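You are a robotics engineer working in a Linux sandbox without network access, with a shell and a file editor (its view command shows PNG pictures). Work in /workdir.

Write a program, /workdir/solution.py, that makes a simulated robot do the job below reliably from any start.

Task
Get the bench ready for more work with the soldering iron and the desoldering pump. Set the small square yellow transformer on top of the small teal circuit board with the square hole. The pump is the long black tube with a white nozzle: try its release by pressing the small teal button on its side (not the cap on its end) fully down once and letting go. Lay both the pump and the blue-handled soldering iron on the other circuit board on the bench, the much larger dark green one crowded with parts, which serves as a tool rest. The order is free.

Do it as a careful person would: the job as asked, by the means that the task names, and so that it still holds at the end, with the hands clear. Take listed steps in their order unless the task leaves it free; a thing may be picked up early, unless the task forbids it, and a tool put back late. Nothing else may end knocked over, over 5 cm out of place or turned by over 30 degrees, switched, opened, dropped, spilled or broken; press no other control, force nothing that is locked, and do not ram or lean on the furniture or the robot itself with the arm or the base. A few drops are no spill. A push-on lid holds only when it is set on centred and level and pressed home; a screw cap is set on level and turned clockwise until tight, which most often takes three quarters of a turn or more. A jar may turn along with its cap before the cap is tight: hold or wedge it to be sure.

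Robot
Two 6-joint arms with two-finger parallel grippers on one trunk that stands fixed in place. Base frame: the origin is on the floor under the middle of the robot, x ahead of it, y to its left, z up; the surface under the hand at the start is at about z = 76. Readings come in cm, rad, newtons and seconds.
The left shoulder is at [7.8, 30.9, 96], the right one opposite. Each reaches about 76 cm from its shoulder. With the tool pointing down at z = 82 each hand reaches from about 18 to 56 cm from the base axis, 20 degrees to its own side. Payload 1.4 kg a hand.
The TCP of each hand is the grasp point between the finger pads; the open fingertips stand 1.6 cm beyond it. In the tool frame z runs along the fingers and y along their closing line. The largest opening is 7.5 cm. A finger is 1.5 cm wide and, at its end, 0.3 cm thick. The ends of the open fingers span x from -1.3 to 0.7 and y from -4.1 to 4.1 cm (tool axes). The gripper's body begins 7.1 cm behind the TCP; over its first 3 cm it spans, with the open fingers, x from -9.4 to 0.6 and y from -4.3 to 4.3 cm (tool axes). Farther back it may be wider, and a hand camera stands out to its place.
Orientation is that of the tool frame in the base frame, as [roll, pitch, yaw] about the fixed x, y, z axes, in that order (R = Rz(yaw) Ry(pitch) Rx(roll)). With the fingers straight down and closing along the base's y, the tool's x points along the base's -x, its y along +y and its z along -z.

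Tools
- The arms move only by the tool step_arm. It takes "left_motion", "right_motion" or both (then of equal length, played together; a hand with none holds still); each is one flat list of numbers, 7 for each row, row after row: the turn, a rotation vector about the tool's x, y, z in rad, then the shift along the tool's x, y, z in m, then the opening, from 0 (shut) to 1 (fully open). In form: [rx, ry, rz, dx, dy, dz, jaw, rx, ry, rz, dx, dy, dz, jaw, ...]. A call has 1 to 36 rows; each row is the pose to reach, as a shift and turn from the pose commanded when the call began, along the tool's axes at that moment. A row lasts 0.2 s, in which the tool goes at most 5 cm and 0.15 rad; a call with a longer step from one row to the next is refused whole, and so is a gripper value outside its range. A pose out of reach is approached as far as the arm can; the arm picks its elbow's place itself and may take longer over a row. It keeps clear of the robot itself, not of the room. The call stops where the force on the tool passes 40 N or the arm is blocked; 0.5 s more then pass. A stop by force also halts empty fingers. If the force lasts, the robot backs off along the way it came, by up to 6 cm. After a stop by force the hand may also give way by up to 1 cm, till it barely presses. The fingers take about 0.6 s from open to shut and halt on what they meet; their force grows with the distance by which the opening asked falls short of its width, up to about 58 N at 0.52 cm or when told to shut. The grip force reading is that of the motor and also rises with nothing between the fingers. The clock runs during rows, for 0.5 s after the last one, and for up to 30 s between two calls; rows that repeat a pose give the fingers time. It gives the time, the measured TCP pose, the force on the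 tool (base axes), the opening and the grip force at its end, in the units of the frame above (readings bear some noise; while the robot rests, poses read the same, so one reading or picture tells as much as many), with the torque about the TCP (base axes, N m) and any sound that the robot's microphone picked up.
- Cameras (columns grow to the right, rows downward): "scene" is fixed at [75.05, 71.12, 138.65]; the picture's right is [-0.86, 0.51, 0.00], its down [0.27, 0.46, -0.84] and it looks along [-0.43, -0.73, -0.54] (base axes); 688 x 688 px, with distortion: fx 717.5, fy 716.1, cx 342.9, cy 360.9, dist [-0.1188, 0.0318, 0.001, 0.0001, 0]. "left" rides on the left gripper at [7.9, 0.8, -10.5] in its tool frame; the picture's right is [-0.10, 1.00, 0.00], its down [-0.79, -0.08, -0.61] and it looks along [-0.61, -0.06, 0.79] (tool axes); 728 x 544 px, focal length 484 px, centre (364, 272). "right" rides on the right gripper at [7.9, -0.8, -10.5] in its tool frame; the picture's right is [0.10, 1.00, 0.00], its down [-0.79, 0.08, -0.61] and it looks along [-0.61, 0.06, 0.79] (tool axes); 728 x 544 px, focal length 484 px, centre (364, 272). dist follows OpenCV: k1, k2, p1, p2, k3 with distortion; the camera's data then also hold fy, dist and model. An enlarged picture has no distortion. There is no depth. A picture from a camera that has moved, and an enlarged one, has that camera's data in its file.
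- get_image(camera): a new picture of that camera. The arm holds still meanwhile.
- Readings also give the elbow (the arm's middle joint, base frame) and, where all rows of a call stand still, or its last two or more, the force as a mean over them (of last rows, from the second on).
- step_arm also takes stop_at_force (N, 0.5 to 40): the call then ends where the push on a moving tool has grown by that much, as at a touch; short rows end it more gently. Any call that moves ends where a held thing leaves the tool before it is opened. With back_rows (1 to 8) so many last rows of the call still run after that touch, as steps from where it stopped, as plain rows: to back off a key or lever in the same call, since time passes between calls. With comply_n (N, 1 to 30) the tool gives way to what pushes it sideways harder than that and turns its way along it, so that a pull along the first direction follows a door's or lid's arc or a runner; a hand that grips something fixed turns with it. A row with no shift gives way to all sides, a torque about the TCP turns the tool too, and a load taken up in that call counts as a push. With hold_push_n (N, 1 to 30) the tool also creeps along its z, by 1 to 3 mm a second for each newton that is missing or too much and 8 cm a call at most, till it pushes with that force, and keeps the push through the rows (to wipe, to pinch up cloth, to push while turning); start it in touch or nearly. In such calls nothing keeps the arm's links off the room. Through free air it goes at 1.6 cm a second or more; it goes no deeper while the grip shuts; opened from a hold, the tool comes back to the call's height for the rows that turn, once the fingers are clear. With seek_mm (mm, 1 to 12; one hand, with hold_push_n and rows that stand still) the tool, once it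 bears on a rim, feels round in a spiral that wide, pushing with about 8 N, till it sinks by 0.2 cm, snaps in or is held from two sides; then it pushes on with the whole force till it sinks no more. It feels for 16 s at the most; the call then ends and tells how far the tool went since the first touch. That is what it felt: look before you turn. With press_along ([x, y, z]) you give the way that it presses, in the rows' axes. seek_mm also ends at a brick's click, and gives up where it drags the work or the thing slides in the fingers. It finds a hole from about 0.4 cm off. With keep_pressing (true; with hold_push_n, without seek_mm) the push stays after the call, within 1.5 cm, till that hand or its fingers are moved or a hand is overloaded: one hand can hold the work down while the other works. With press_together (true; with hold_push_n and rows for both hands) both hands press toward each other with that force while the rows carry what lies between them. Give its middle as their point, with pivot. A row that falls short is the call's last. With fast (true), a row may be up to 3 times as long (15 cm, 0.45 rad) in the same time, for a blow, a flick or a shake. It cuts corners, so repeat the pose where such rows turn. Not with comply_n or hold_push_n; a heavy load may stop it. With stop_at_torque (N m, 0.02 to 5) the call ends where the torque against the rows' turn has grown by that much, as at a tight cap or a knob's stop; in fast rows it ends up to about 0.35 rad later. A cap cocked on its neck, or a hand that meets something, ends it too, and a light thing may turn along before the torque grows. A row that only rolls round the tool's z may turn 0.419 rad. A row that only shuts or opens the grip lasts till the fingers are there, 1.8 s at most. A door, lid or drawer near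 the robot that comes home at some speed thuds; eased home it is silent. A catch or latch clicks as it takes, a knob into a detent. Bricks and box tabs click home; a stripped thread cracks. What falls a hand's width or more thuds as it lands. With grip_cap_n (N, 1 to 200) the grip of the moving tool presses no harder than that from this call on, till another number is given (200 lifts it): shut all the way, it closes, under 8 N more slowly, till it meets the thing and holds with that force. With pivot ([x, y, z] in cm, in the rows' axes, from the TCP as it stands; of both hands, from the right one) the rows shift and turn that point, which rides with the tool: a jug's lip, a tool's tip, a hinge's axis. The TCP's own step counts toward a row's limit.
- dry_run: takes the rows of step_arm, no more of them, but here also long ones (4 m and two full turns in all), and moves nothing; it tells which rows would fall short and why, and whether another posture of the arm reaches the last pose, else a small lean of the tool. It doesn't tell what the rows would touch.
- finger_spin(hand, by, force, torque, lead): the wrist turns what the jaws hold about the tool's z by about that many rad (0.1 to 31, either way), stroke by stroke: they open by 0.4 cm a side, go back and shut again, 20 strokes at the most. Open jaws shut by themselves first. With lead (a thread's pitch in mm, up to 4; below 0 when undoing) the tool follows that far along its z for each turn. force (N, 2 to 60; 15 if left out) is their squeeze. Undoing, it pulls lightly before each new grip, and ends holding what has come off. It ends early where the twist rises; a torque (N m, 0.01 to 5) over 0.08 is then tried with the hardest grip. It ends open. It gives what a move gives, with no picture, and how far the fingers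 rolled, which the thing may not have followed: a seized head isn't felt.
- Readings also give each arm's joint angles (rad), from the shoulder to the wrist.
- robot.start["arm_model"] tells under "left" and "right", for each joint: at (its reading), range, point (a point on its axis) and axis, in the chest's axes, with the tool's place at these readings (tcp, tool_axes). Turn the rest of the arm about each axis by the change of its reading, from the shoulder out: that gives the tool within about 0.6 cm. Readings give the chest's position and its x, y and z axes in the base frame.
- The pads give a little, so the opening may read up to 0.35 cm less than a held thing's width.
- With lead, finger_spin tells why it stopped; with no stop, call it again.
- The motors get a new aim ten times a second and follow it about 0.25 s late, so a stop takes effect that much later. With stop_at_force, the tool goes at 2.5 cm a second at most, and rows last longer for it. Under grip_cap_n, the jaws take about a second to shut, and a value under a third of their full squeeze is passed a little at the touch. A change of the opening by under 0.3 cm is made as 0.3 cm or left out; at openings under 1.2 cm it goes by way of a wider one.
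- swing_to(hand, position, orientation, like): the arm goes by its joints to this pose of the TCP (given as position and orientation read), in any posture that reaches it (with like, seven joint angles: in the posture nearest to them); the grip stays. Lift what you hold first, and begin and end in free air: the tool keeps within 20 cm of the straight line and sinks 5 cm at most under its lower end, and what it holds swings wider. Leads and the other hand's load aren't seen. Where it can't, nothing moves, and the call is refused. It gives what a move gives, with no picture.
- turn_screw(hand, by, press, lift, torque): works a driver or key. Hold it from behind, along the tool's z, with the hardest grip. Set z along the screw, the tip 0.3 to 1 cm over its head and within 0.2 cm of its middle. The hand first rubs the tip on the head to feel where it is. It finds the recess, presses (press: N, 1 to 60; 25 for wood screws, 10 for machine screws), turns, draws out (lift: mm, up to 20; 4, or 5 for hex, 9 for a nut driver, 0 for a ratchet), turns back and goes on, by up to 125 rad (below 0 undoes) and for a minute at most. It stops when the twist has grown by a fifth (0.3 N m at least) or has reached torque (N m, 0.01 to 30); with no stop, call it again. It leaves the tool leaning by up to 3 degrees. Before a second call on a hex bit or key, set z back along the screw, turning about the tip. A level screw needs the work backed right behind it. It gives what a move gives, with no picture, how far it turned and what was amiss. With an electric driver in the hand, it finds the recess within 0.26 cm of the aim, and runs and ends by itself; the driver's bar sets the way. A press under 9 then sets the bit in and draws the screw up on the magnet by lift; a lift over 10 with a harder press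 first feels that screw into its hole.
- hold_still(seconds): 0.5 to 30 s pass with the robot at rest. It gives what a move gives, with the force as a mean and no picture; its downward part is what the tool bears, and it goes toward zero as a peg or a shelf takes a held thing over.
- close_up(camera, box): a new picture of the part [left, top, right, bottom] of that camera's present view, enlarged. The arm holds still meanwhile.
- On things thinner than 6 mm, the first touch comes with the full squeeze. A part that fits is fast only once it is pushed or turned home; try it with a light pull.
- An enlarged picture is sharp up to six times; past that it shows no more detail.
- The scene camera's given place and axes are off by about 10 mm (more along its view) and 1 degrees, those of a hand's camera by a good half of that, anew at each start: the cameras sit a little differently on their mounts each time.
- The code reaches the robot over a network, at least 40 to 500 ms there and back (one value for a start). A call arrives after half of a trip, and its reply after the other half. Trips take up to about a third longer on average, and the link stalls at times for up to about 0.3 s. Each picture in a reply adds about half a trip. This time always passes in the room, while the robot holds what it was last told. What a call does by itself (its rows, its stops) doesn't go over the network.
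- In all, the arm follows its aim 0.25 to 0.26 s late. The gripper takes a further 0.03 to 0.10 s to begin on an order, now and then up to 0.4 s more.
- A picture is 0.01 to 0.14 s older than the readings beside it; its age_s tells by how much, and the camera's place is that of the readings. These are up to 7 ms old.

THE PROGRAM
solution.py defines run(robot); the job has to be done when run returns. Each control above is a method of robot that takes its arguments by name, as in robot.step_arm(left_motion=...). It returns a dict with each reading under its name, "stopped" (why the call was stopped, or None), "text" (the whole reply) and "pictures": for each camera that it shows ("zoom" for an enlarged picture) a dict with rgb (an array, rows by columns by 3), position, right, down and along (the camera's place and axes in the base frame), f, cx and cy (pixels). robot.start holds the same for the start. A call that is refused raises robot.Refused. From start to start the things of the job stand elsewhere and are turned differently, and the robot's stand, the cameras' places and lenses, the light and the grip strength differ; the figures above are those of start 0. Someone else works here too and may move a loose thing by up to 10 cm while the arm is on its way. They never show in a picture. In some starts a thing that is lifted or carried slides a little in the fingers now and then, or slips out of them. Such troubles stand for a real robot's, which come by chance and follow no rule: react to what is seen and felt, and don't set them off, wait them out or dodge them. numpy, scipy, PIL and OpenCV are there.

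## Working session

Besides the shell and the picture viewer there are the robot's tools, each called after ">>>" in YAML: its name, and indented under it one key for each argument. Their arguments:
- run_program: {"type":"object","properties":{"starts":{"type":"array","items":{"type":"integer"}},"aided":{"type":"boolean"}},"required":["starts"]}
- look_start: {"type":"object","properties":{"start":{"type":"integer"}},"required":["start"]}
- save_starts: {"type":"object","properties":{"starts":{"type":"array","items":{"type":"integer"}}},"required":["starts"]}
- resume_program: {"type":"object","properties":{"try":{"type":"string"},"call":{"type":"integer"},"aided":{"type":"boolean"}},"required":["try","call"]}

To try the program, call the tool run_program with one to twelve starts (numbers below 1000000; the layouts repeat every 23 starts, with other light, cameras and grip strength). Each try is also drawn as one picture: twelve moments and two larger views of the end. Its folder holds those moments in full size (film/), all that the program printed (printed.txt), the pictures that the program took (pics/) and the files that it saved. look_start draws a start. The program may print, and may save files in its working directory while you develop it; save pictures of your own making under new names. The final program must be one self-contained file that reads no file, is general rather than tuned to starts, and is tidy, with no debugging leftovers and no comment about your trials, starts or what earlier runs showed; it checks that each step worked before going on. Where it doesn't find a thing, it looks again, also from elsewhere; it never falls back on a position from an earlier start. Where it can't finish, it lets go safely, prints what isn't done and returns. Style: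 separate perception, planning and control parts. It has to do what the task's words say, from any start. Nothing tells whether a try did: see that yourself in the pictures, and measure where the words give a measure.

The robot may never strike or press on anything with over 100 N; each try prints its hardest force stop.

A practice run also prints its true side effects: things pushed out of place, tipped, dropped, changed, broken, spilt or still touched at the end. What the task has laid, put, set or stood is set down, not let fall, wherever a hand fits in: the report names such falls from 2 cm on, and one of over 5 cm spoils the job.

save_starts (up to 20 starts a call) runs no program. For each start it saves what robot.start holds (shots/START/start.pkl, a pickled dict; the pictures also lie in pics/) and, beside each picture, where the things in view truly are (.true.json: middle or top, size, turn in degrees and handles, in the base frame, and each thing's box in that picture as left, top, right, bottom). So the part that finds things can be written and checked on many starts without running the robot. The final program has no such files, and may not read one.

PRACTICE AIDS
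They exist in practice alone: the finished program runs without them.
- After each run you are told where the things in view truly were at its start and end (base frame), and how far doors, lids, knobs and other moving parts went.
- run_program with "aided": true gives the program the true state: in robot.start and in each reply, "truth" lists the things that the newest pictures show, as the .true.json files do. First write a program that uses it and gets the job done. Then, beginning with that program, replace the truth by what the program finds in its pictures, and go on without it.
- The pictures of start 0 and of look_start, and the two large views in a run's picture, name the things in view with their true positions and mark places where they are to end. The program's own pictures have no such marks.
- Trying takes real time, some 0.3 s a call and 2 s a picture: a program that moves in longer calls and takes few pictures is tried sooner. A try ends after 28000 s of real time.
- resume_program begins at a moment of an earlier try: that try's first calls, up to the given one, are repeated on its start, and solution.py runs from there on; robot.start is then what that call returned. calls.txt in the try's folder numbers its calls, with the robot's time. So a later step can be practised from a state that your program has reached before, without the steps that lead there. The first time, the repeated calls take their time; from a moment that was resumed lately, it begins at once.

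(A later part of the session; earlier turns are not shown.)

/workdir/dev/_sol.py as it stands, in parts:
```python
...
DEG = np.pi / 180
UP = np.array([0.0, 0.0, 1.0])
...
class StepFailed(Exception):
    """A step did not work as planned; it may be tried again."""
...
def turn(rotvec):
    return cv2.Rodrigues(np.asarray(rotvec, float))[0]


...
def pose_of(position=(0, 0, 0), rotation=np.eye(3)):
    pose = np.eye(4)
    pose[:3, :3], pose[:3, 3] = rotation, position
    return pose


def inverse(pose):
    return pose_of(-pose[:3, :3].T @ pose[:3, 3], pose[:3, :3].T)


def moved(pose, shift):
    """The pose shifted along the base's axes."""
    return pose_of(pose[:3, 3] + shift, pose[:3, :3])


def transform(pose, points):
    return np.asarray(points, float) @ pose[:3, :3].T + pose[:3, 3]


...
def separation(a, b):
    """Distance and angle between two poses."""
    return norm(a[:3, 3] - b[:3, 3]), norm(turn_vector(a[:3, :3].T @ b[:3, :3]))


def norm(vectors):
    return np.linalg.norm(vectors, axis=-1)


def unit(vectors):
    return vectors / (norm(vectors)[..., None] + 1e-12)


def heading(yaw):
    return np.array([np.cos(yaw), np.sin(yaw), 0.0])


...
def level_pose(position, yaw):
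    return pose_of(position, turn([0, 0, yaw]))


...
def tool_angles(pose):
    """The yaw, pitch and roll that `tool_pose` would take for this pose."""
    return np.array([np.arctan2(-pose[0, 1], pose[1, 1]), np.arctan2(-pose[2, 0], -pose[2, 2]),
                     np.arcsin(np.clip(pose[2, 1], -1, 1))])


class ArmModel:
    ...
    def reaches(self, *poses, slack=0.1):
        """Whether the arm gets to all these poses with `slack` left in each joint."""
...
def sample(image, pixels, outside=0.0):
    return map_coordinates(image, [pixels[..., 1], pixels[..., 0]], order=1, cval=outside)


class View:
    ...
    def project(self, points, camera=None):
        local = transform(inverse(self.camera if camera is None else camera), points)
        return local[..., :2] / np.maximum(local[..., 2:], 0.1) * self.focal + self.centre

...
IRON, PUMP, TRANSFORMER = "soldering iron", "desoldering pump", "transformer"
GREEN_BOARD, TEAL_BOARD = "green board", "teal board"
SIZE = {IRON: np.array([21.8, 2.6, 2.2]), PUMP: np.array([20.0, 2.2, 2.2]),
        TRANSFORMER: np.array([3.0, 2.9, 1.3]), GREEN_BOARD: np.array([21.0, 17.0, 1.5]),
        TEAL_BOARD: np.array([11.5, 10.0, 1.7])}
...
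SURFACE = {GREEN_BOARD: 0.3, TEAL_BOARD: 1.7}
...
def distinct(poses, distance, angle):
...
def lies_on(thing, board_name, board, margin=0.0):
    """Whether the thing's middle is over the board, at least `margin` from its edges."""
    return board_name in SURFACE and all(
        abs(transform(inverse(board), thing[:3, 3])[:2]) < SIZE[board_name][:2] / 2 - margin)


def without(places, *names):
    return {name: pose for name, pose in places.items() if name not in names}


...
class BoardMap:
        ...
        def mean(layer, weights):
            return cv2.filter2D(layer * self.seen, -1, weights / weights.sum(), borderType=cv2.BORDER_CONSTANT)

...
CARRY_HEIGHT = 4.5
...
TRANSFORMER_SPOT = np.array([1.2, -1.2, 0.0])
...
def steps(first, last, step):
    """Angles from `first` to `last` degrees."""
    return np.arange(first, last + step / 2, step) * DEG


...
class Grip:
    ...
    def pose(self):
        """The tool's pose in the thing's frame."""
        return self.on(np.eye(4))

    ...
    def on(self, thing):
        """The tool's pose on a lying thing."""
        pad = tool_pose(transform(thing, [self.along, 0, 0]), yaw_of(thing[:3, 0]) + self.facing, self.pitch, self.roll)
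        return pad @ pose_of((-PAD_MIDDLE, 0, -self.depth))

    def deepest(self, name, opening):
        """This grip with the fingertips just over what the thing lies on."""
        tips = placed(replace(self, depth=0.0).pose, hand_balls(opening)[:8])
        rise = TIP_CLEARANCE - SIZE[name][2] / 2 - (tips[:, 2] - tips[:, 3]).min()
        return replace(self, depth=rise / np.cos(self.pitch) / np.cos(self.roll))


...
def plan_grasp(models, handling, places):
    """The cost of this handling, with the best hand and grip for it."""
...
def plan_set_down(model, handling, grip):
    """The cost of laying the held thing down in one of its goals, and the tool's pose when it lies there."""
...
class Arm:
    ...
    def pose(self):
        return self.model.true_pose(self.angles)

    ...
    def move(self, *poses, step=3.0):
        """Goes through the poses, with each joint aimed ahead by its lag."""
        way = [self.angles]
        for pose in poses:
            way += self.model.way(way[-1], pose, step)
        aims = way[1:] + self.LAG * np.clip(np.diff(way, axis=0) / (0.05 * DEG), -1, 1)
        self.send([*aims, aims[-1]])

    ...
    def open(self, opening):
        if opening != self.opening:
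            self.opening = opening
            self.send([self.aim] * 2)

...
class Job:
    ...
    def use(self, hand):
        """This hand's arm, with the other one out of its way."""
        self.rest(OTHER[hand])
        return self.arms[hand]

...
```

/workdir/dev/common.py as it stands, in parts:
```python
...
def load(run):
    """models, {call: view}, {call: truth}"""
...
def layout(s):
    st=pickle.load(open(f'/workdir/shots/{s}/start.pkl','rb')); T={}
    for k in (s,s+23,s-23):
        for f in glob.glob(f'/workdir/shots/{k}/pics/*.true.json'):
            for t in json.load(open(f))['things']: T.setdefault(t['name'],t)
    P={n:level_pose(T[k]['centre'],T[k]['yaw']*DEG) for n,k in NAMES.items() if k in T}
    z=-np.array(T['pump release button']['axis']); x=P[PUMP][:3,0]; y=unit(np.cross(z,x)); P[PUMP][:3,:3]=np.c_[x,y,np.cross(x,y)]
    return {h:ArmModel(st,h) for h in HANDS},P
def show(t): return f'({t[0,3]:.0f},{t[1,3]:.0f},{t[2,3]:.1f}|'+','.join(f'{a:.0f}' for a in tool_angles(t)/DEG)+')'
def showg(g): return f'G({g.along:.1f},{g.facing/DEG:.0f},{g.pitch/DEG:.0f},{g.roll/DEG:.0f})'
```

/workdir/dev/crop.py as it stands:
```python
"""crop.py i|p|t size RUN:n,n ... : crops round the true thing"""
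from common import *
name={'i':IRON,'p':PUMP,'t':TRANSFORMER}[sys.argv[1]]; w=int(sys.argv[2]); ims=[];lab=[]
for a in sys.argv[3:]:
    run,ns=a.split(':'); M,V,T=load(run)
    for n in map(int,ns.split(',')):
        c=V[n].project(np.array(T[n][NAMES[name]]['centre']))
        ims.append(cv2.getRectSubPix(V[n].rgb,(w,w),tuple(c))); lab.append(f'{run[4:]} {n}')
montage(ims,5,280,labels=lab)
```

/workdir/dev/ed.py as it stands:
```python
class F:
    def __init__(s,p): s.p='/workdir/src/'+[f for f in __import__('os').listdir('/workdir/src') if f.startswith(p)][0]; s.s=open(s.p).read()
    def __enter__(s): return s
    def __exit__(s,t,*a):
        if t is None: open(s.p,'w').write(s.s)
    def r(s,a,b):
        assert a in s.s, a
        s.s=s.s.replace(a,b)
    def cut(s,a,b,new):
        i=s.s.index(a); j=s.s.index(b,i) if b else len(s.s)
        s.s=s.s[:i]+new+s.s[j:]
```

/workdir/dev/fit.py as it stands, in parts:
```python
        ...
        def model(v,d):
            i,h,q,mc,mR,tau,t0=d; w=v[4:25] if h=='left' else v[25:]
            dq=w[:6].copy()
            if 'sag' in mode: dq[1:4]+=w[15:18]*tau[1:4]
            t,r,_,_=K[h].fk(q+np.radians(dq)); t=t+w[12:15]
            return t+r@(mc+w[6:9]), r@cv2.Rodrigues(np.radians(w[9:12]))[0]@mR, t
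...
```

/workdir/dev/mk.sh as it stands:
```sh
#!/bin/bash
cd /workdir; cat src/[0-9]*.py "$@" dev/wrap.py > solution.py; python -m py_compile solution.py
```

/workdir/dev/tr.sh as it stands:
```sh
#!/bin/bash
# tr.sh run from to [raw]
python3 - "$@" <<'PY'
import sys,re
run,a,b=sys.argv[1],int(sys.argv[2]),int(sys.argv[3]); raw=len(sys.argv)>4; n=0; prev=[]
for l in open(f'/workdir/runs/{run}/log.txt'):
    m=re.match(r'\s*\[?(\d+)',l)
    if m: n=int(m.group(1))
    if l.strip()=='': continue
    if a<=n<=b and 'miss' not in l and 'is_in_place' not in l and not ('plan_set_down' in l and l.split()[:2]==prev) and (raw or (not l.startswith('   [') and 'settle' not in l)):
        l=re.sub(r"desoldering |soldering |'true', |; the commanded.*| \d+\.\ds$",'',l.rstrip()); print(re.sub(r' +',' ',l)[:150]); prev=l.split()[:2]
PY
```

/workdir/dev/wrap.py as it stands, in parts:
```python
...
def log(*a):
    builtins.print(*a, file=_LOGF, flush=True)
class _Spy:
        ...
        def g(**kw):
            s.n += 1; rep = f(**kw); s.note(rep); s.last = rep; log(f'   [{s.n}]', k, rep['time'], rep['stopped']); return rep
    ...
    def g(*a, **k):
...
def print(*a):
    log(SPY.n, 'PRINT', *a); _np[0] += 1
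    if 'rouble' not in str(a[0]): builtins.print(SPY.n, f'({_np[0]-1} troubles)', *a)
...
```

View /workdir/dev/m.jpg

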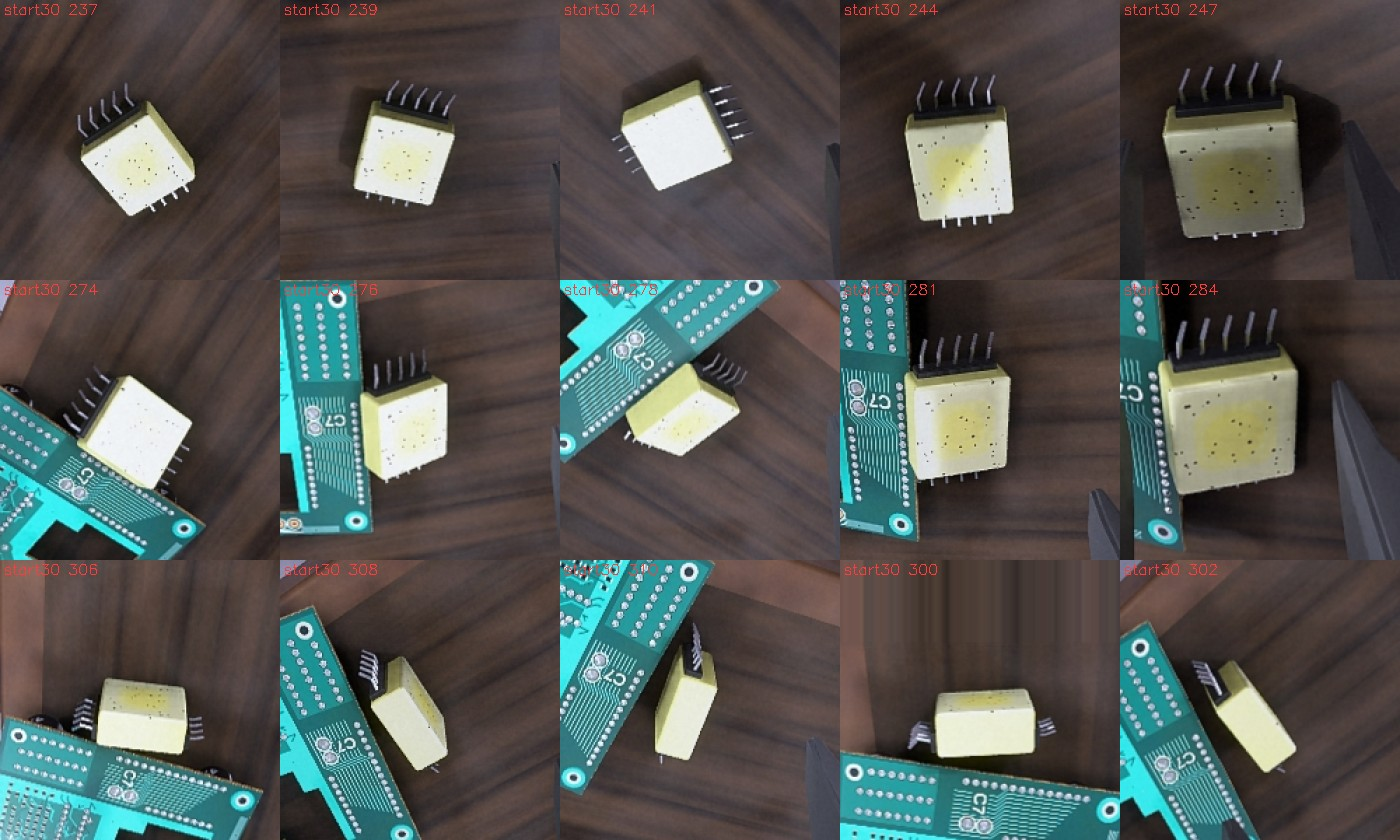

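```bash
cd /workdir/dev; cat > /tmp/e.py <<'E'
from ed import F
with F('20') as f:
    f.r('''        scores = sample(wide, self.view.project(local - shifts[:, None], np.eye(4))).mean(axis=1)
''','''        scores = np.concatenate([sample(wide, self.view.project(local - some[:, None], np.eye(4))).mean(axis=1)
                                 for some in np.array_split(shifts, 20)])
''')
with F('30') as f:
    f.cut('        hand = np.median(view.rgb','        yellow = (red >','''
    @cached_property
    def masks(self):
        view = self.view
        hand = np.median(view.rgb[cv2.dilate(view.free, np.ones((51, 51), np.uint8)) == 0][::7], axis=0) + 1
        gains = np.clip(hand[1] / hand, 0.8, 1.1).astype(np.float32)
        red, green, blue = (cv2.GaussianBlur(view.rgb.astype(np.float32), (0, 0), 0.9) * gains).transpose(2, 0, 1)
''')
    f.r('''    @cached_property
    def ground_distance''','''    @cached_property
    def grey(self):
        return cv2.GaussianBlur(self.view.rgb.mean(axis=2, dtype=np.float32), (0, 0), 0.9)

    @cached_property
    def ground_distance''')
with F('40') as f:
    f.r('CARRY_HEIGHT = 4.5\n','''CARRY_HEIGHT = {IRON: 4.5, PUMP: 4.5, TRANSFORMER: 3.3}
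RUN_IN = 9.0
''')
    f.r('moved(tool, CARRY_HEIGHT * UP)','moved(tool, CARRY_HEIGHT[name] * UP)')
    f.r('how it leans and how deep it goes."""','how it leans and stands back."""')
    f.r('    depth: float = 0.0','    setback: float = 0.0')
    f.r('0, -self.depth))','0, -self.setback))')
    f.r('replace(self, depth=','replace(self, setback=')
    f.r('''        return [(0.0, board @ level_pose(TRANSFORMER_SPOT, yaw)) for yaw in steps(0, 345, 15)]
''','''        poses = [board @ level_pose(TRANSFORMER_SPOT, yaw) for yaw in steps(0, 270, 90)]
        return [(2 * abs(unit(places[name][:3, 3] - pose[:3, 3]) @ pose[:3, 1]), pose) for pose in poses]
''')
    f.r('''def laying(name''','''def plan_carry(model, name, start, end):
    """The poses on the way to `end`. The transformer comes over its board's edge pins first, lest a fall tip it."""
    entries = [moved(end, way * RUN_IN * heading(tool_angles(end)[0])) for way in (-1, 1)]
    entry = min(entries, key=lambda pose: separation(pose, start)[0])
    return [entry, end] if name == TRANSFORMER and model.reaches(entry) else [end]


def laying(name''')
with F('60') as f:
    f.r('''        room = grip.depth - replace(grip, roll=handling.last_twist).deepest(handling.name, handling.width).depth
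''','''        room = replace(grip, roll=handling.last_twist).deepest(handling.name, handling.width).setback - grip.setback
''')
    f.r('BENCH_Z + CARRY_HEIGHT + SIZE','BENCH_Z + CARRY_HEIGHT[name] + SIZE')
    f.r('''        self.use(arm.hand).move(moved(tool, (CARRY_HEIGHT - on_board * SURFACE[board]) * UP), step=1.6)
''','''        height = CARRY_HEIGHT[name] - on_board * SURFACE[board]
        self.use(arm.hand).move(*plan_carry(arm.model, name, arm.pose, moved(tool, height * UP)), step=1.6)
''')
    f.r('(2.0 if on_board else 0.8) * UP','(height / 2 if on_board else 0.8) * UP')
    f.r('MOST_SLANT = 36','MOST_SLANT = 38')
    f.r('''            self.places[name], self.sights[name] = pose, sights
''','''            self.places[name] = pose
''')
    f.r('''                    if norm(self.places[name][:3, 3] - target) < 3:
''','''                    if norm(self.places[name][:3, 3] - target) < 3:
                        self.sights[name] = sights
''')
E
./py /tmp/e.py; ./py /tmp/mem.py x; cat plan.py; cat > /tmp/a.py <<'E'
from common import *
for s in range(23):
    M,P=layout(s); P=without(P,IRON,PUMP); h=laying(TRANSFORMER,P); c,hand,g=plan_grasp(M,h,P); c2,t=plan_set_down(M[hand],h,g)
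    w=plan_carry(M[hand],TRANSFORMER,g.on(P[TRANSFORMER]),moved(t,1.6*UP))
    print(s,f'{c:.1f} {c2:.1f}',hand[0],showg(g),show(g.on(P[TRANSFORMER])),*map(show,w),transform(inverse(P[TEAL_BOARD]),P[TRANSFORMER][:3,3])[:2].round())
E
./py /tmp/a.py
```

```text
import 92 92
load 100 100
survey 123 123
finger 176 150
cal 304 250
from common import *
from multiprocessing import Pool
def P_(M,hd,P):
    try: return plan_grasp(M,hd,P)
    except StepFailed: return np.inf,None,None
def one(s):
    M,P=layout(s); out=[str(s)]; t=time.time(); pressed=False
    for name in ((PUMP,IRON,TRANSFORMER) if s in (10,16,21) else GOALS):
        det=0; out.append('|')
        for k in range(6):
            tp=name==PUMP and not pressed; sl=button_slant(P[name]) if tp else 0; kind='Q' if tp else 'L'
            hd=squeezing(P) if tp else laying(name,P); pl=P_(M,hd,P) if abs(sl)<MOST_SLANT else (np.inf,0,0)
            if pl[0]>DETOUR_COST:
                d=parking(name,P,[],-sl); o=P_(M,d,P)
                if pl[0]>o[0]+DETOUR_COST*3**det: hd,pl,kind=d,o,'P'; det+=1
            if pl[0]==np.inf: out.append('FAIL'); break
            c,h,g=pl; out.append(f'{kind}{h[0]}{c:.1f}'+showg(g)[1:]*(name==PUMP))
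            if not hd.goals: pressed=True; continue
            c,tool=plan_set_down(M[h],hd,g); held=inverse(g.on(P[name]))@P[name]; P[name]=tool@held
            if kind=='P': out.append(f'>({P[name][0,3]:.0f},{P[name][1,3]:.0f},y{yaw_of(P[name][:3,0])/DEG:.0f},r{roll_of(P[name])/DEG:.0f})')
            if kind=='L': out.append(f'S{c:.1f}'); break
    return ' '.join(out)+f' {time.time()-t:.0f}s'
with Pool(2) as p: print(*p.map(one,list(map(int,sys.argv[1:])) or range(23),1),sep='\n')
0 0.3 0.3 l G(0.0,180,0,0) (38,21,77.8|-8,-0,0) (35,6,81.2|-92,-0,0) (35,-3,81.2|-92,-0,0) [25. -4.]
1 0.1 1.0 r G(0.0,0,5,0) (29,12,77.8|93,5,0) (38,1,81.2|97,5,0) [-6. 12.]
2 0.3 0.0 l G(0.0,180,0,0) (37,10,77.8|-11,-0,0) (34,11,81.2|-4,-0,0) (25,11,81.2|-4,-0,0) [ 1. 11.]
3 0.3 0.0 l G(0.0,0,0,0) (35,24,77.8|8,-0,0) (35,7,81.2|-92,-0,0) (35,-2,81.2|-92,-0,0) [28. -1.]
4 0.8 1.3 l G(0.0,180,0,0) (45,12,77.8|-102,-0,0) (43,1,81.2|17,-0,0) (35,-2,81.2|17,-0,0) [-12. -11.]
5 0.4 0.6 l G(0.0,180,0,0) (36,15,77.8|32,-0,0) (32,13,81.2|-102,-0,0) (30,4,81.2|-102,-0,0) [-12.   3.]
6 0.6 1.3 l G(0.0,180,0,0) (43,16,77.8|-36,-0,0) (34,11,81.2|-76,-0,0) (37,2,81.2|-76,-0,0) [-11.   9.]
7 0.3 0.4 l G(0.0,0,0,0) (43,30,77.8|-20,-0,0) (36,16,81.2|-102,-0,0) (34,7,81.2|-102,-0,0) [-24.   3.]
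8 0.8 1.4 l G(0.0,180,0,0) (43,9,77.8|-100,-0,0) (32,6,81.2|-80,-0,0) (34,-3,81.2|-80,-0,0) [-10.  10.]
9 0.3 0.4 l G(0.0,180,0,0) (30,21,77.8|-12,-0,0) (32,21,81.2|-90,-0,0) (32,12,81.2|-90,-0,0) [  3. -10.]
10 0.3 0.3 l G(0.0,180,0,0) (40,12,77.8|-21,-0,0) (36,2,81.2|-99,-0,0) (35,-7,81.2|-99,-0,0) [-18.   1.]
11 0.0 0.1 r G(0.0,0,5,0) (30,12,77.8|96,5,0) (31,6,81.2|104,5,0) (33,-2,81.2|104,5,0) [ 1. 14.]
12 0.4 1.0 l G(0.0,0,0,0) (37,19,77.8|24,-0,0) (33,9,81.2|-59,-0,0) (37,2,81.2|-59,-0,0) [ -8. -16.]
13 0.3 0.9 l G(0.0,0,0,0) (34,26,77.8|-0,-0,0) (29,14,81.2|-73,-0,0) (31,6,81.2|-73,-0,0) [ -8. -20.]
14 0.3 0.2 l G(0.0,0,0,0) (25,17,77.8|-21,-0,0) (29,2,81.2|-88,-0,0) (29,-7,81.2|-88,-0,0) [26.  2.]
15 0.7 1.4 l G(0.0,180,0,0) (38,14,77.8|-17,-0,0) (28,1,81.2|-60,-0,0) (32,-7,81.2|-60,-0,0) [-15.  15.]
16 0.3 0.1 l G(0.0,180,0,0) (36,12,77.8|-53,-0,0) (35,7,81.2|-107,-0,0) (32,-1,81.2|-107,-0,0) [  1. -15.]
17 0.4 0.9 r G(0.0,180,20,0) (38,13,77.9|71,20,0) (38,2,81.2|45,20,0) (32,-4,81.2|45,20,0) [  9. -18.]
18 0.6 1.2 l G(0.0,0,5,0) (36,13,77.8|25,5,0) (31,2,81.2|-52,5,0) (37,-5,81.2|-52,5,0) [ 16. -12.]
19 0.4 0.1 l G(0.0,180,0,0) (29,21,77.8|-90,-0,0) (27,10,81.2|-99,-0,0) (26,1,81.2|-99,-0,0) [  1. -21.]
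20 0.5 1.2 l G(0.0,180,0,0) (40,27,77.8|25,-0,0) (38,11,81.2|42,-0,0) (32,5,81.2|42,-0,0) [-10.  20.]
21 0.5 1.1 l G(0.0,180,0,0) (28,27,77.8|69,-0,0) (35,17,81.2|-108,-0,0) (32,9,81.2|-108,-0,0) [-16. -10.]
22 0.3 0.3 l G(0.0,180,0,0) (33,22,77.8|-1,-0,0) (35,22,81.2|-103,-0,0) (33,13,81.2|-103,-0,0) [10. -0.]Traceback (most recent call last):
  File "/tmp/mem.py", line 14, in <module>
    for n in SURFACE: P[n]=BoardMap(n,S).find(0.1)
                           ~~~~~~~~^^^^^
  File "/workdir/dev/_sol.py", line 943, in __init__
    masks = np.dstack([sight.masks[colour] for colour in ("greenish", "shiny", "bench")] + [sight.view.free])
                       ~~~~~~~~~~~^^^^^^^^
TypeError: 'NoneType' object is not subscriptable
```

```bash
cd /workdir/dev; cat > /tmp/e.py <<'E'
from ed import F
with F('30') as f:
    f.r('        self.masks = {colour: mask & view.free','        return {colour: mask & view.free')
with F('40') as f:
    f.r('''        return [(2 * abs(unit(places[name][:3, 3] - pose[:3, 3]) @ pose[:3, 1]), pose) for pose in poses]
''','''        origin = places[name][:3, 3] + [RUN_IN / 2, 0, 0]
        return [(2 * abs(unit(origin - pose[:3, 3]) @ pose[:3, 1]), pose) for pose in poses]
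''')
    f.r('model.reaches(entry) else','model.reaches(entry, slack=0) else')
E
./py /tmp/e.py; ./py /tmp/mem.py x; ./py /tmp/a.py | sed -n '2p;16p;19p'
cat > drop.py <<'E'


# ---- practice only: lets the transformer go near the teal board's edge, to try the recovery ----
_sd = Job.set_down
_drops = [0]
def _set_down(self, arm, handling):
    if handling.name == TRANSFORMER and not _drops[0]:
        _drops[0] = 1
        tool = plan_set_down(arm.model, handling, arm.load[1])[1]
        way = plan_carry(arm.model, TRANSFORMER, arm.pose, moved(tool, 1.6 * UP))
        first = way[0] if len(way) > 1 else arm.pose
        off = [-0.3, -1.0, -1.8, 0.3][int(abs(SPY.start['left_position'][0]) * 100) % 4]
        line = arm.model.line(first, way[-1], 0.1)
        at = next(p for p in line if lies_on(p @ inverse(arm.load[1].pose), TEAL_BOARD, self.places[TEAL_BOARD], off))
        arm.move(*way[:-1], at, step=1.6); arm.open(4.5); log(SPY.n, 'DROP', off)
        raise StepFailed('dropped for practice')
    _sd(self, arm, handling)
Job.set_down = _set_down
Job.order = lambda self: (TRANSFORMER,)
E
./mk.sh dev/drop.py
```

```text
import 92 92
load 100 100
survey 123 123
finger 176 150
cal 304 249
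find 304 295
more 304 251
track 304 257
1 0.0 0.5 r G(0.0,0,5,0) (29,12,77.8|93,5,0) (37,10,81.2|97,5,0) (38,1,81.2|97,5,0) [-6. 12.]
15 0.7 1.4 l G(0.0,180,0,0) (38,14,77.8|-17,-0,0) (40,-3,81.2|30,-0,0) (32,-8,81.2|30,-0,0) [-15.  15.]
18 0.5 1.3 r G(0.0,0,15,0) (36,13,77.9|25,15,0) (44,-0,81.2|38,15,0) (37,-6,81.2|38,15,0) [ 16. -12.]
```

>>> run_program:
  starts: [30,23,29,34,31,33]
  aided: true

```text
start 30: the program ran to its end; ended at 286 s after 126 calls; force stops 0; side effects: none; picture: runs/015_start30/film.png
truly, at the start (base frame, cm): small transformer middle [43.2, 30.2, 76.6], turned -20.0 degrees; power circuit board middle [35.8, 7.6, 76.9], turned -102.0 degrees; pump release button middle [46.7, 20.3, 78.1], slid to -0.0 (shut 0.0, open 0.2); desoldering pump middle [44.0, 19.0, 77.1], turned -166.0 degrees; wide green scrap board middle [44.4, -25.6, 76.8], turned -169.0 degrees; soldering iron middle [57.4, 1.7, 77.1], turned 0.0 degrees; pump plunger middle [51.5, 20.9, 77.1], slid to -0.0 (shut 0.0, open 4.0); iron temperature wheel middle [51.3, 1.5, 77.8], turned to 25.0 degrees (shut -125.0, open 125.0); soldering iron cord middle [66.1, 14.9, 76.9]; white solvent dish middle [69.0, -29.0, 77.7], turned -90.0 degrees
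truly, at the end (base frame, cm): small transformer middle [34.7, 6.8, 78.3], turned -103.0 degrees; power circuit board middle [35.7, 7.6, 76.9], turned -103.0 degrees; desoldering pump middle [43.9, 19.6, 77.1], turned -169.0 degrees; wide green scrap board middle [44.4, -25.6, 76.8], turned -169.0 degrees; soldering iron middle [57.4, 1.7, 77.2], turned 0.0 degrees
truly, parts that move: pump release button slides from 0 (shut) to 2 (open) mm: -0 at the start, -0 to -0 on the way, -0 at the end; pump plunger slides from 0 (shut) to 40 (open) mm: -0 at the start, -0 to -0 on the way, -0 at the end; iron temperature wheel turns from -125 (shut) to 125 (open) degrees: 25 at the start, 25 to 25 on the way, 25 at the end; nipper handle turns from 0 (shut) to 30 (open) degrees: 29.8 at the start, 29.8 to 29.8 on the way, 29.8 at the end
126 (1 troubles) Not done: the soldering iron is not on the green board; the desoldering pump is not on the green board; the pump's release is not tried

start 23: the program ran to its end; ended at 244 s after 133 calls; force stops 0; side effects: none; picture: runs/015_start23/film.png
truly, at the start (base frame, cm): small transformer middle [38.5, 20.9, 76.6], turned 172.0 degrees; power circuit board middle [33.4, -4.3, 76.9], turned 88.0 degrees; pump release button middle [43.1, 6.1, 78.1], slid to -0.0 (shut 0.0, open 0.2); desoldering pump middle [43.8, 3.2, 77.1], turned -89.0 degrees; wide green scrap board middle [42.1, -36.6, 76.8], turned -95.0 degrees; soldering iron middle [54.3, -11.9, 77.1], turned 2.0 degrees; pump plunger middle [43.6, 10.9, 77.1], slid to -0.0 (shut 0.0, open 4.0); iron temperature wheel middle [48.3, -12.1, 77.6], turned to 25.0 degrees (shut -125.0, open 125.0); soldering iron cord middle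 [61.0, -1.2, 76.8]; white solvent dish middle [64.0, -39.0, 77.7], turned -90.0 degrees; large screwdriver middle [76.0, 23.5, 77.1], turned -15.0 degrees
truly, at the end (base frame, cm): small transformer middle [35.2, -3.5, 78.3], turned 91.0 degrees; power circuit board middle [33.4, -4.3, 76.9], turned 88.0 degrees; pump release button middle [43.1, 6.1, 78.1], slid to -0.0 (shut 0.0, open 0.2); desoldering pump middle [43.8, 3.2, 77.1], turned -89.0 degrees; wide green scrap board middle [42.1, -36.6, 76.8], turned -95.0 degrees; soldering iron middle [54.3, -11.9, 77.1], turned 2.0 degrees; pump plunger middle [43.6, 10.9, 77.1], slid to -0.0 (shut 0.0, open 4.0); iron temperature wheel middle [48.3, -12.1, 77.6], turned to 25.0 degrees (shut -125.0, open 125.0); white solvent dish middle [64.0, -39.0, 77.7], turned -90.0 degrees
truly, parts that move: pump release button slides from 0 (shut) to 2 (open) mm: -0 at the start, -0 to -0 on the way, -0 at the end; pump plunger slides from 0 (shut) to 40 (open) mm: -0 at the start, -0 to -0 on the way, -0 at the end; iron temperature wheel turns from -125 (shut) to 125 (open) degrees: 25 at the start, 25 to 25 on the way, 25 at the end; nipper handle turns from 0 (shut) to 30 (open) degrees: 29.8 at the start, 29.8 to 29.8 on the way, 29.8 at the end; tweezer leaf turns from 0 (shut) to 3 (open) degrees: 3.2 at the start, 3.2 to 3.2 on the way, 3.2 at the end
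133 (1 troubles) Not done: the soldering iron is not on the green board; the desoldering pump is not on the green board; the pump's release is not tried

start 29: the program ran to its end; ended at 276 s after 136 calls; force stops 0; side effects: none; picture: runs/015_start29/film.png
truly, at the start (base frame, cm): small transformer middle [43.8, 15.6, 76.6], turned 144.0 degrees; power circuit board middle [37.6, 3.1, 76.9], turned -76.0 degrees; pump release button middle [51.5, 15.9, 78.1], slid to -0.0 (shut 0.0, open 0.2); desoldering pump middle [53.1, 13.4, 77.1], turned -68.0 degrees; wide green scrap board middle [42.6, -25.6, 76.8], turned -9.0 degrees; soldering iron middle [55.4, -6.8, 77.1], turned -178.0 degrees; pump plunger middle [50.2, 20.6, 77.1], slid to -0.0 (shut 0.0, open 4.0); iron temperature wheel middle [61.4, -6.8, 77.6], turned to 25.0 degrees (shut -125.0, open 125.0); large screwdriver middle [81.0, 28.5, 77.1], turned -15.0 degrees; soldering iron cord middle [75.7, 8.8, 76.7]
truly, at the end (base frame, cm): small transformer middle [36.1, 1.8, 78.3], turned -165.0 degrees; power circuit board middle [37.6, 3.1, 76.9], turned -76.0 degrees; pump release button middle [51.5, 15.9, 78.1], slid to -0.0 (shut 0.0, open 0.2); desoldering pump middle [53.1, 13.4, 77.1], turned -68.0 degrees; wide green scrap board middle [50.0, -20.6, 76.8], turned -9.0 degrees; soldering iron middle [55.4, -6.8, 77.1], turned -178.0 degrees; pump plunger middle [50.2, 20.6, 77.1], slid to -0.0 (shut 0.0, open 4.0)
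truly, parts that move: pump release button slides from 0 (shut) to 2 (open) mm: -0 at the start, -0 to -0 on the way, -0 at the end; pump plunger slides from 0 (shut) to 40 (open) mm: -0 at the start, -0 to -0 on the way, -0 at the end; iron temperature wheel turns from -125 (shut) to 125 (open) degrees: 25 at the start, 25 to 25 on the way, 25 at the end; nipper handle turns from 0 (shut) to 30 (open) degrees: 29.8 at the start, 29.8 to 29.8 on the way, 29.8 at the end
136 (1 troubles) Not done: the soldering iron is not on the green board; the desoldering pump is not on the green board; the pump's release is not tried

start 34: the program ran to its end; ended at 255 s after 136 calls; force stops 0; side effects: none; picture: runs/015_start34/film.png
truly, at the start (base frame, cm): small transformer middle [29.5, 12.7, 76.6], turned 96.0 degrees; power circuit board middle [31.7, -0.9, 76.9], turned 14.0 degrees; pump release button middle [44.5, 14.8, 77.9], slid to -0.0 (shut 0.0, open 0.2); desoldering pump middle [46.6, 12.6, 77.1], turned -63.0 degrees; wide green scrap board middle [42.0, -26.5, 76.8], turned 69.0 degrees; soldering iron middle [52.4, -8.3, 77.1], turned 0.0 degrees; pump plunger middle [43.0, 19.5, 77.1], slid to -0.0 (shut 0.0, open 4.0); iron temperature wheel middle [46.3, -8.5, 77.7], turned to 25.0 degrees (shut -125.0, open 125.0); soldering iron cord middle [61.5, 5.6, 77.0]; large screwdriver middle [76.0, 23.5, 77.1], turned -15.0 degrees; nipper handle middle [76.5, 24.0, 77.8], turned to 29.8 degrees (shut 0.0, open 30.0)
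truly, at the end (base frame, cm): small transformer middle [33.0, -2.4, 78.3], turned 103.0 degrees; power circuit board middle [31.7, -0.9, 76.9], turned 14.0 degrees; pump release button middle [44.5, 14.8, 77.9], slid to -0.0 (shut 0.0, open 0.2); desoldering pump middle [46.6, 12.6, 77.1], turned -63.0 degrees; wide green scrap board middle [42.0, -26.5, 76.8], turned 69.0 degrees; soldering iron middle [52.3, -8.3, 77.2], turned 0.0 degrees; pump plunger middle [43.0, 19.5, 77.1], slid to -0.0 (shut 0.0, open 4.0); iron temperature wheel middle [46.3, -8.6, 77.7], turned to 25.0 degrees (shut -125.0, open 125.0); white solvent dish middle [64.0, -39.0, 77.7], turned -90.0 degrees
truly, parts that move: pump release button slides from 0 (shut) to 2 (open) mm: -0 at the start, -0 to -0 on the way, -0 at the end; pump plunger slides from 0 (shut) to 40 (open) mm: -0 at the start, -0 to -0 on the way, -0 at the end; iron temperature wheel turns from -125 (shut) to 125 (open) degrees: 25 at the start, 25 to 25 on the way, 25 at the end; nipper handle turns from 0 (shut) to 30 (open) degrees: 29.8 at the start, 29.8 to 29.8 on the way, 29.8 at the end
136 (1 troubles) Not done: the soldering iron is not on the green board; the desoldering pump is not on the green board; the pump's release is not tried

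start 31: the program ran to its end; ended at 254 s after 136 calls; force stops 0; side effects: none; picture: runs/015_start31/film.png
truly, at the start (base frame, cm): small transformer middle [42.7, 9.0, 76.6], turned 80.0 degrees; power circuit board middle [34.7, -2.2, 76.9], turned -81.0 degrees; pump release button middle [53.0, 14.2, 78.1], slid to -0.0 (shut 0.0, open 0.2); desoldering pump middle [53.4, 11.3, 77.1], turned -93.0 degrees; wide green scrap board middle [43.5, -21.8, 76.8], turned 89.0 degrees; soldering iron middle [58.9, -4.0, 77.1], turned 176.0 degrees; pump plunger middle [53.8, 19.0, 77.1], slid to -0.0 (shut 0.0, open 4.0); iron temperature wheel middle [64.9, -4.2, 77.6], turned to 25.0 degrees (shut -125.0, open 125.0); large screwdriver middle [76.0, 28.5, 77.1], turned -15.0 degrees; soldering iron cord middle [70.3, -8.4, 76.9]
truly, at the end (base frame, cm): small transformer middle [33.1, -3.6, 78.3], turned 9.0 degrees; power circuit board middle [34.7, -2.2, 76.9], turned -81.0 degrees; pump release button middle [53.0, 14.2, 78.1], slid to -0.0 (shut 0.0, open 0.2); desoldering pump middle [53.4, 11.3, 77.1], turned -93.0 degrees; wide green scrap board middle [43.5, -21.8, 76.8], turned 89.0 degrees; soldering iron middle [58.9, -4.0, 77.1], turned 176.0 degrees; pump plunger middle [53.8, 19.0, 77.1], slid to -0.0 (shut 0.0, open 4.0); white solvent dish middle [64.0, -34.0, 77.7], turned -90.0 degrees
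truly, parts that move: pump release button slides from 0 (shut) to 2 (open) mm: -0 at the start, -0 to -0 on the way, -0 at the end; pump plunger slides from 0 (shut) to 40 (open) mm: -0 at the start, -0 to -0 on the way, -0 at the end; iron temperature wheel turns from -125 (shut) to 125 (open) degrees: 25 at the start, 25 to 25 on the way, 25 at the end; nipper handle turns from 0 (shut) to 30 (open) degrees: 29.8 at the start, 29.8 to 29.8 on the way, 29.8 at the end; bench outlet switch turns from -12 (shut) to 12 (open) degrees: -12 at the start, -12 to -12 on the way, -12 at the end
136 (1 troubles) Not done: the soldering iron is not on the green board; the desoldering pump is not on the green board; the pump's release is not tried

start 33: the program ran to its end; ended at 261 s after 133 calls; force stops 0; side effects: none; picture: runs/015_start33/film.png
truly, at the start (base frame, cm): small transformer middle [40.3, 11.5, 76.6], turned 159.0 degrees; power circuit board middle [36.0, -6.3, 76.9], turned -99.0 degrees; pump release button middle [54.7, 11.8, 78.0], slid to -0.0 (shut 0.0, open 0.2); desoldering pump middle [54.9, 8.8, 77.1], turned -101.0 degrees; wide green scrap board middle [44.0, -35.3, 76.8], turned 56.0 degrees; soldering iron middle [57.3, -8.2, 77.1], turned 0.0 degrees; iron temperature wheel middle [51.3, -8.4, 77.7], turned to 25.0 degrees (shut -125.0, open 125.0); pump plunger middle [56.4, 16.4, 77.2], slid to -0.0 (shut 0.0, open 4.0); soldering iron cord middle [67.3, 6.1, 76.7]; white solvent dish middle [69.0, -39.0, 77.7], turned -90.0 degrees
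truly, at the end (base frame, cm): small transformer middle [34.4, -7.8, 78.3], turned 83.0 degrees; power circuit board middle [36.0, -6.4, 76.9], turned -98.0 degrees; pump release button middle [54.7, 11.8, 78.0], slid to -0.0 (shut 0.0, open 0.2); desoldering pump middle [54.9, 8.8, 77.1], turned -101.0 degrees; wide green scrap board middle [44.0, -35.3, 76.8], turned 56.0 degrees; soldering iron middle [57.3, -8.2, 77.1], turned 0.0 degrees; pump plunger middle [56.4, 16.4, 77.2], slid to -0.0 (shut 0.0, open 4.0); iron temperature wheel middle [51.3, -8.4, 77.7], turned to 25.0 degrees (shut -125.0, open 125.0)
truly, parts that move: pump release button slides from 0 (shut) to 2 (open) mm: -0 at the start, -0 to -0 on the way, -0 at the end; iron temperature wheel turns from -125 (shut) to 125 (open) degrees: 25 at the start, 25 to 25 on the way, 25 at the end; pump plunger slides from 0 (shut) to 40 (open) mm: -0 at the start, -0 to -0 on the way, -0 at the end; nipper handle turns from 0 (shut) to 30 (open) degrees: 29.8 at the start, 29.8 to 29.8 on the way, 29.8 at the end
133 (1 troubles) Not done: the soldering iron is not on the green board; the desoldering pump is not on the green board; the pump's release is not tried
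```

```bash
cd /workdir/dev; ./mk.sh; rm -rf ../runs/015_*/pics; cat > tilt.py <<'E'
import pickle,glob,sys
for run in sorted(glob.glob(f'/workdir/runs/{sys.argv[1]}*')):
  C=pickle.load(open(run+'/log.pkl','rb'))['calls']; last=None; o=[]
  for c in C:
    t=c['truth'].get('small transformer')
    if t:
        k=(t['tilt']//4*4,round(t['centre'][2]))
        if k!=last: o.append(f"{c['n']}:{t['tilt']}@{t['centre'][2]}"); last=k
  print(run[-7:],*o)
E
./py tilt.py 015; for s in 30 23 29 34 31 33; do ./tr.sh 015_start$s 55 140 | grep -i "DROP \|note trans\|plan_grasp\|track_" | sed 's/(.*|y[^)]*)//; s/(\[.*//; s/transformer//; s/track_/t/' | tr '\n' ' '; echo; done
```

```text
start23 3:0@76.6 63:0@79.6 65:21@77.2 95:21@79.9 99:20@79.3 104:5@78.3
start29 3:0@76.6 60:0@79.7 61:0@79.3 62:0@78.2 94:1@78.8 98:1@78.4 102:5@78.3
start30 3:0@76.6 61:1@79.5 62:0@79.4 63:23@77.2 90:22@79.5 93:22@78.9 97:4@78.3
start31 3:0@76.6 64:1@79.7 66:21@77.2 97:21@80.2 101:21@79.3 107:5@78.3
start33 3:0@76.6 62:1@79.5 64:0@76.6 95:0@79.5 96:0@79.4 100:0@78.4 104:5@78.3
start34 3:0@76.6 66:0@79.1 68:0@78.2 99:1@79.0 103:0@78.4 107:5@78.3
57 tthing   [0.56]  63 DROP -1.8 81 note  True  [0.57]  81 plan_grasp [1.45 left G(0.0,180,0,0)]  84 tthing   [0.2]  87 tthing  None [-0.16]  92 tboard teal board  [-0.16]  113 note  True  [0.66]  125 note  True  [0.67]  
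55 tthing   [0.82]  58 tthing   [0.75]  65 DROP -1.8 84 note  True  [0.71]  84 plan_grasp [0.43 right G(0.0,0,-5,0)]  88 tthing   [0.53]  91 tthing   [0.42]  97 tboard teal board  [0.42]  120 note  True  [0.74]  132 note  True  [0.72]  
57 tthing   [0.82]  62 DROP 0.3 80 note  True  [0.79]  80 plan_grasp [0.36 right G(0.0,180,10,0)]  84 tthing   [0.61]  89 tthing   [0.64]  96 tboard teal board  [0.64]  118 note  True  [0.71]  130 note  True  [0.74]  
56 tthing   [0.73]  59 tthing   [0.74]  68 DROP 0.3 87 note  True  [0.74]  87 plan_grasp [0.58 right G(0.0,0,0,0)]  91 tthing   [0.78]  94 tthing   [0.82]  101 tboard teal board  [0.82]  123 note  True  [0.75]  135 note  True  [0.67]  
56 tthing   [0.66]  60 tthing   [0.67]  66 DROP -1.8 84 note  True  [0.36]  84 plan_grasp [0.07 right G(0.0,0,0,0)]  87 tthing   [0.4]  91 tthing   [0.34]  99 tboard teal board  [0.34]  123 note  True  [0.7]  135 note  True  [0.7]  
55 tthing   [0.73]  58 tthing   [0.65]  64 DROP -1.8 83 note  True  [0.8]  83 plan_grasp [0.00 right G(0.0,0,0,0)]  87 tthing   [0.82]  90 tthing   [0.79]  97 tboard teal board  [0.79]  120 note  True  [0.75]  132 note  True  [0.72]  
```

```bash
cd /workdir/dev; ./py tilt.py 013 | awk '{print $1,$NF}' | tr '\n' ' '; cat > /tmp/e.py <<'E'
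from ed import F
with F('30') as f:
    f.r('''    return distinct(guesses, 0.7, 2.0)
''','''    return [pose @ lean for pose in distinct(guesses, 0.7, 2.0) for lean in TRANSFORMER_LEANS]
''')
    f.r('''    score -= 0.2 * (len(shown) < min(2, len(sights)))
''','''    score -= 0.2 * (len(shown) < min(2, len(sights))) + 0.2 * norm(pose[:2, 2])
''')
    f.r('''WORK_RADIUS =''','''# The transformer lies flat, or leans on a board's edge.
TRANSFORMER_LEANS = [np.eye(4)] + [pose_of(rotation=turn(22 * DEG * heading(yaw * DEG))) for yaw in (0, 90, 180, 270)]
WORK_RADIUS =''')
E
./py /tmp/e.py; time ./py reg.py t '012*' '013*' '015*' 2>&1| tail -22 | cut -c1-120; ./py crop.py t 300 015_start29:76,78,80,116,118 015_start31:80,82,84,121,123
```

```text
start12 289:5@78.3 start15 213:4@78.3 start17 294:5@78.4 start18 335:5@78.3 start19 289:4@78.3 start20 260:5@78.3 start22 299:4@78.3 _start8 342:5@78.3 013_start17 310 note3 vis3 sc0.64 [ -2.06  -0.38   0.13 -88.92] z78.4
013_start17 346 note3 vis3 sc0.78 [-2.08 -0.41  0.08 89.99] z78.4
013_start18 351 note3 vis3 sc0.68 [ 0.8  -0.89  0.26 89.55] z78.3
013_start18 387 note3 vis3 sc0.69 [ 0.79 -0.86  0.14 88.82] z78.3
015_start30 84 trac1 vis1 sc0.24 [-0.24 -0.74  0.29 -7.47] z77.2 body True
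015_start30 87 trac1 vis1 sc-0.16 None z77.2 body True
015_start34 135 note3 vis3 sc0.67 [-1.49  0.05  0.75 -0.6 ] z78.3
138 good; score,|dz|,|dyaw| mean [0.72 0.22 1.07] pct10/90 0.63 [0.43 2.31]
real	2m12.958s
user	4m13.338s
sys	0m1.089s
```

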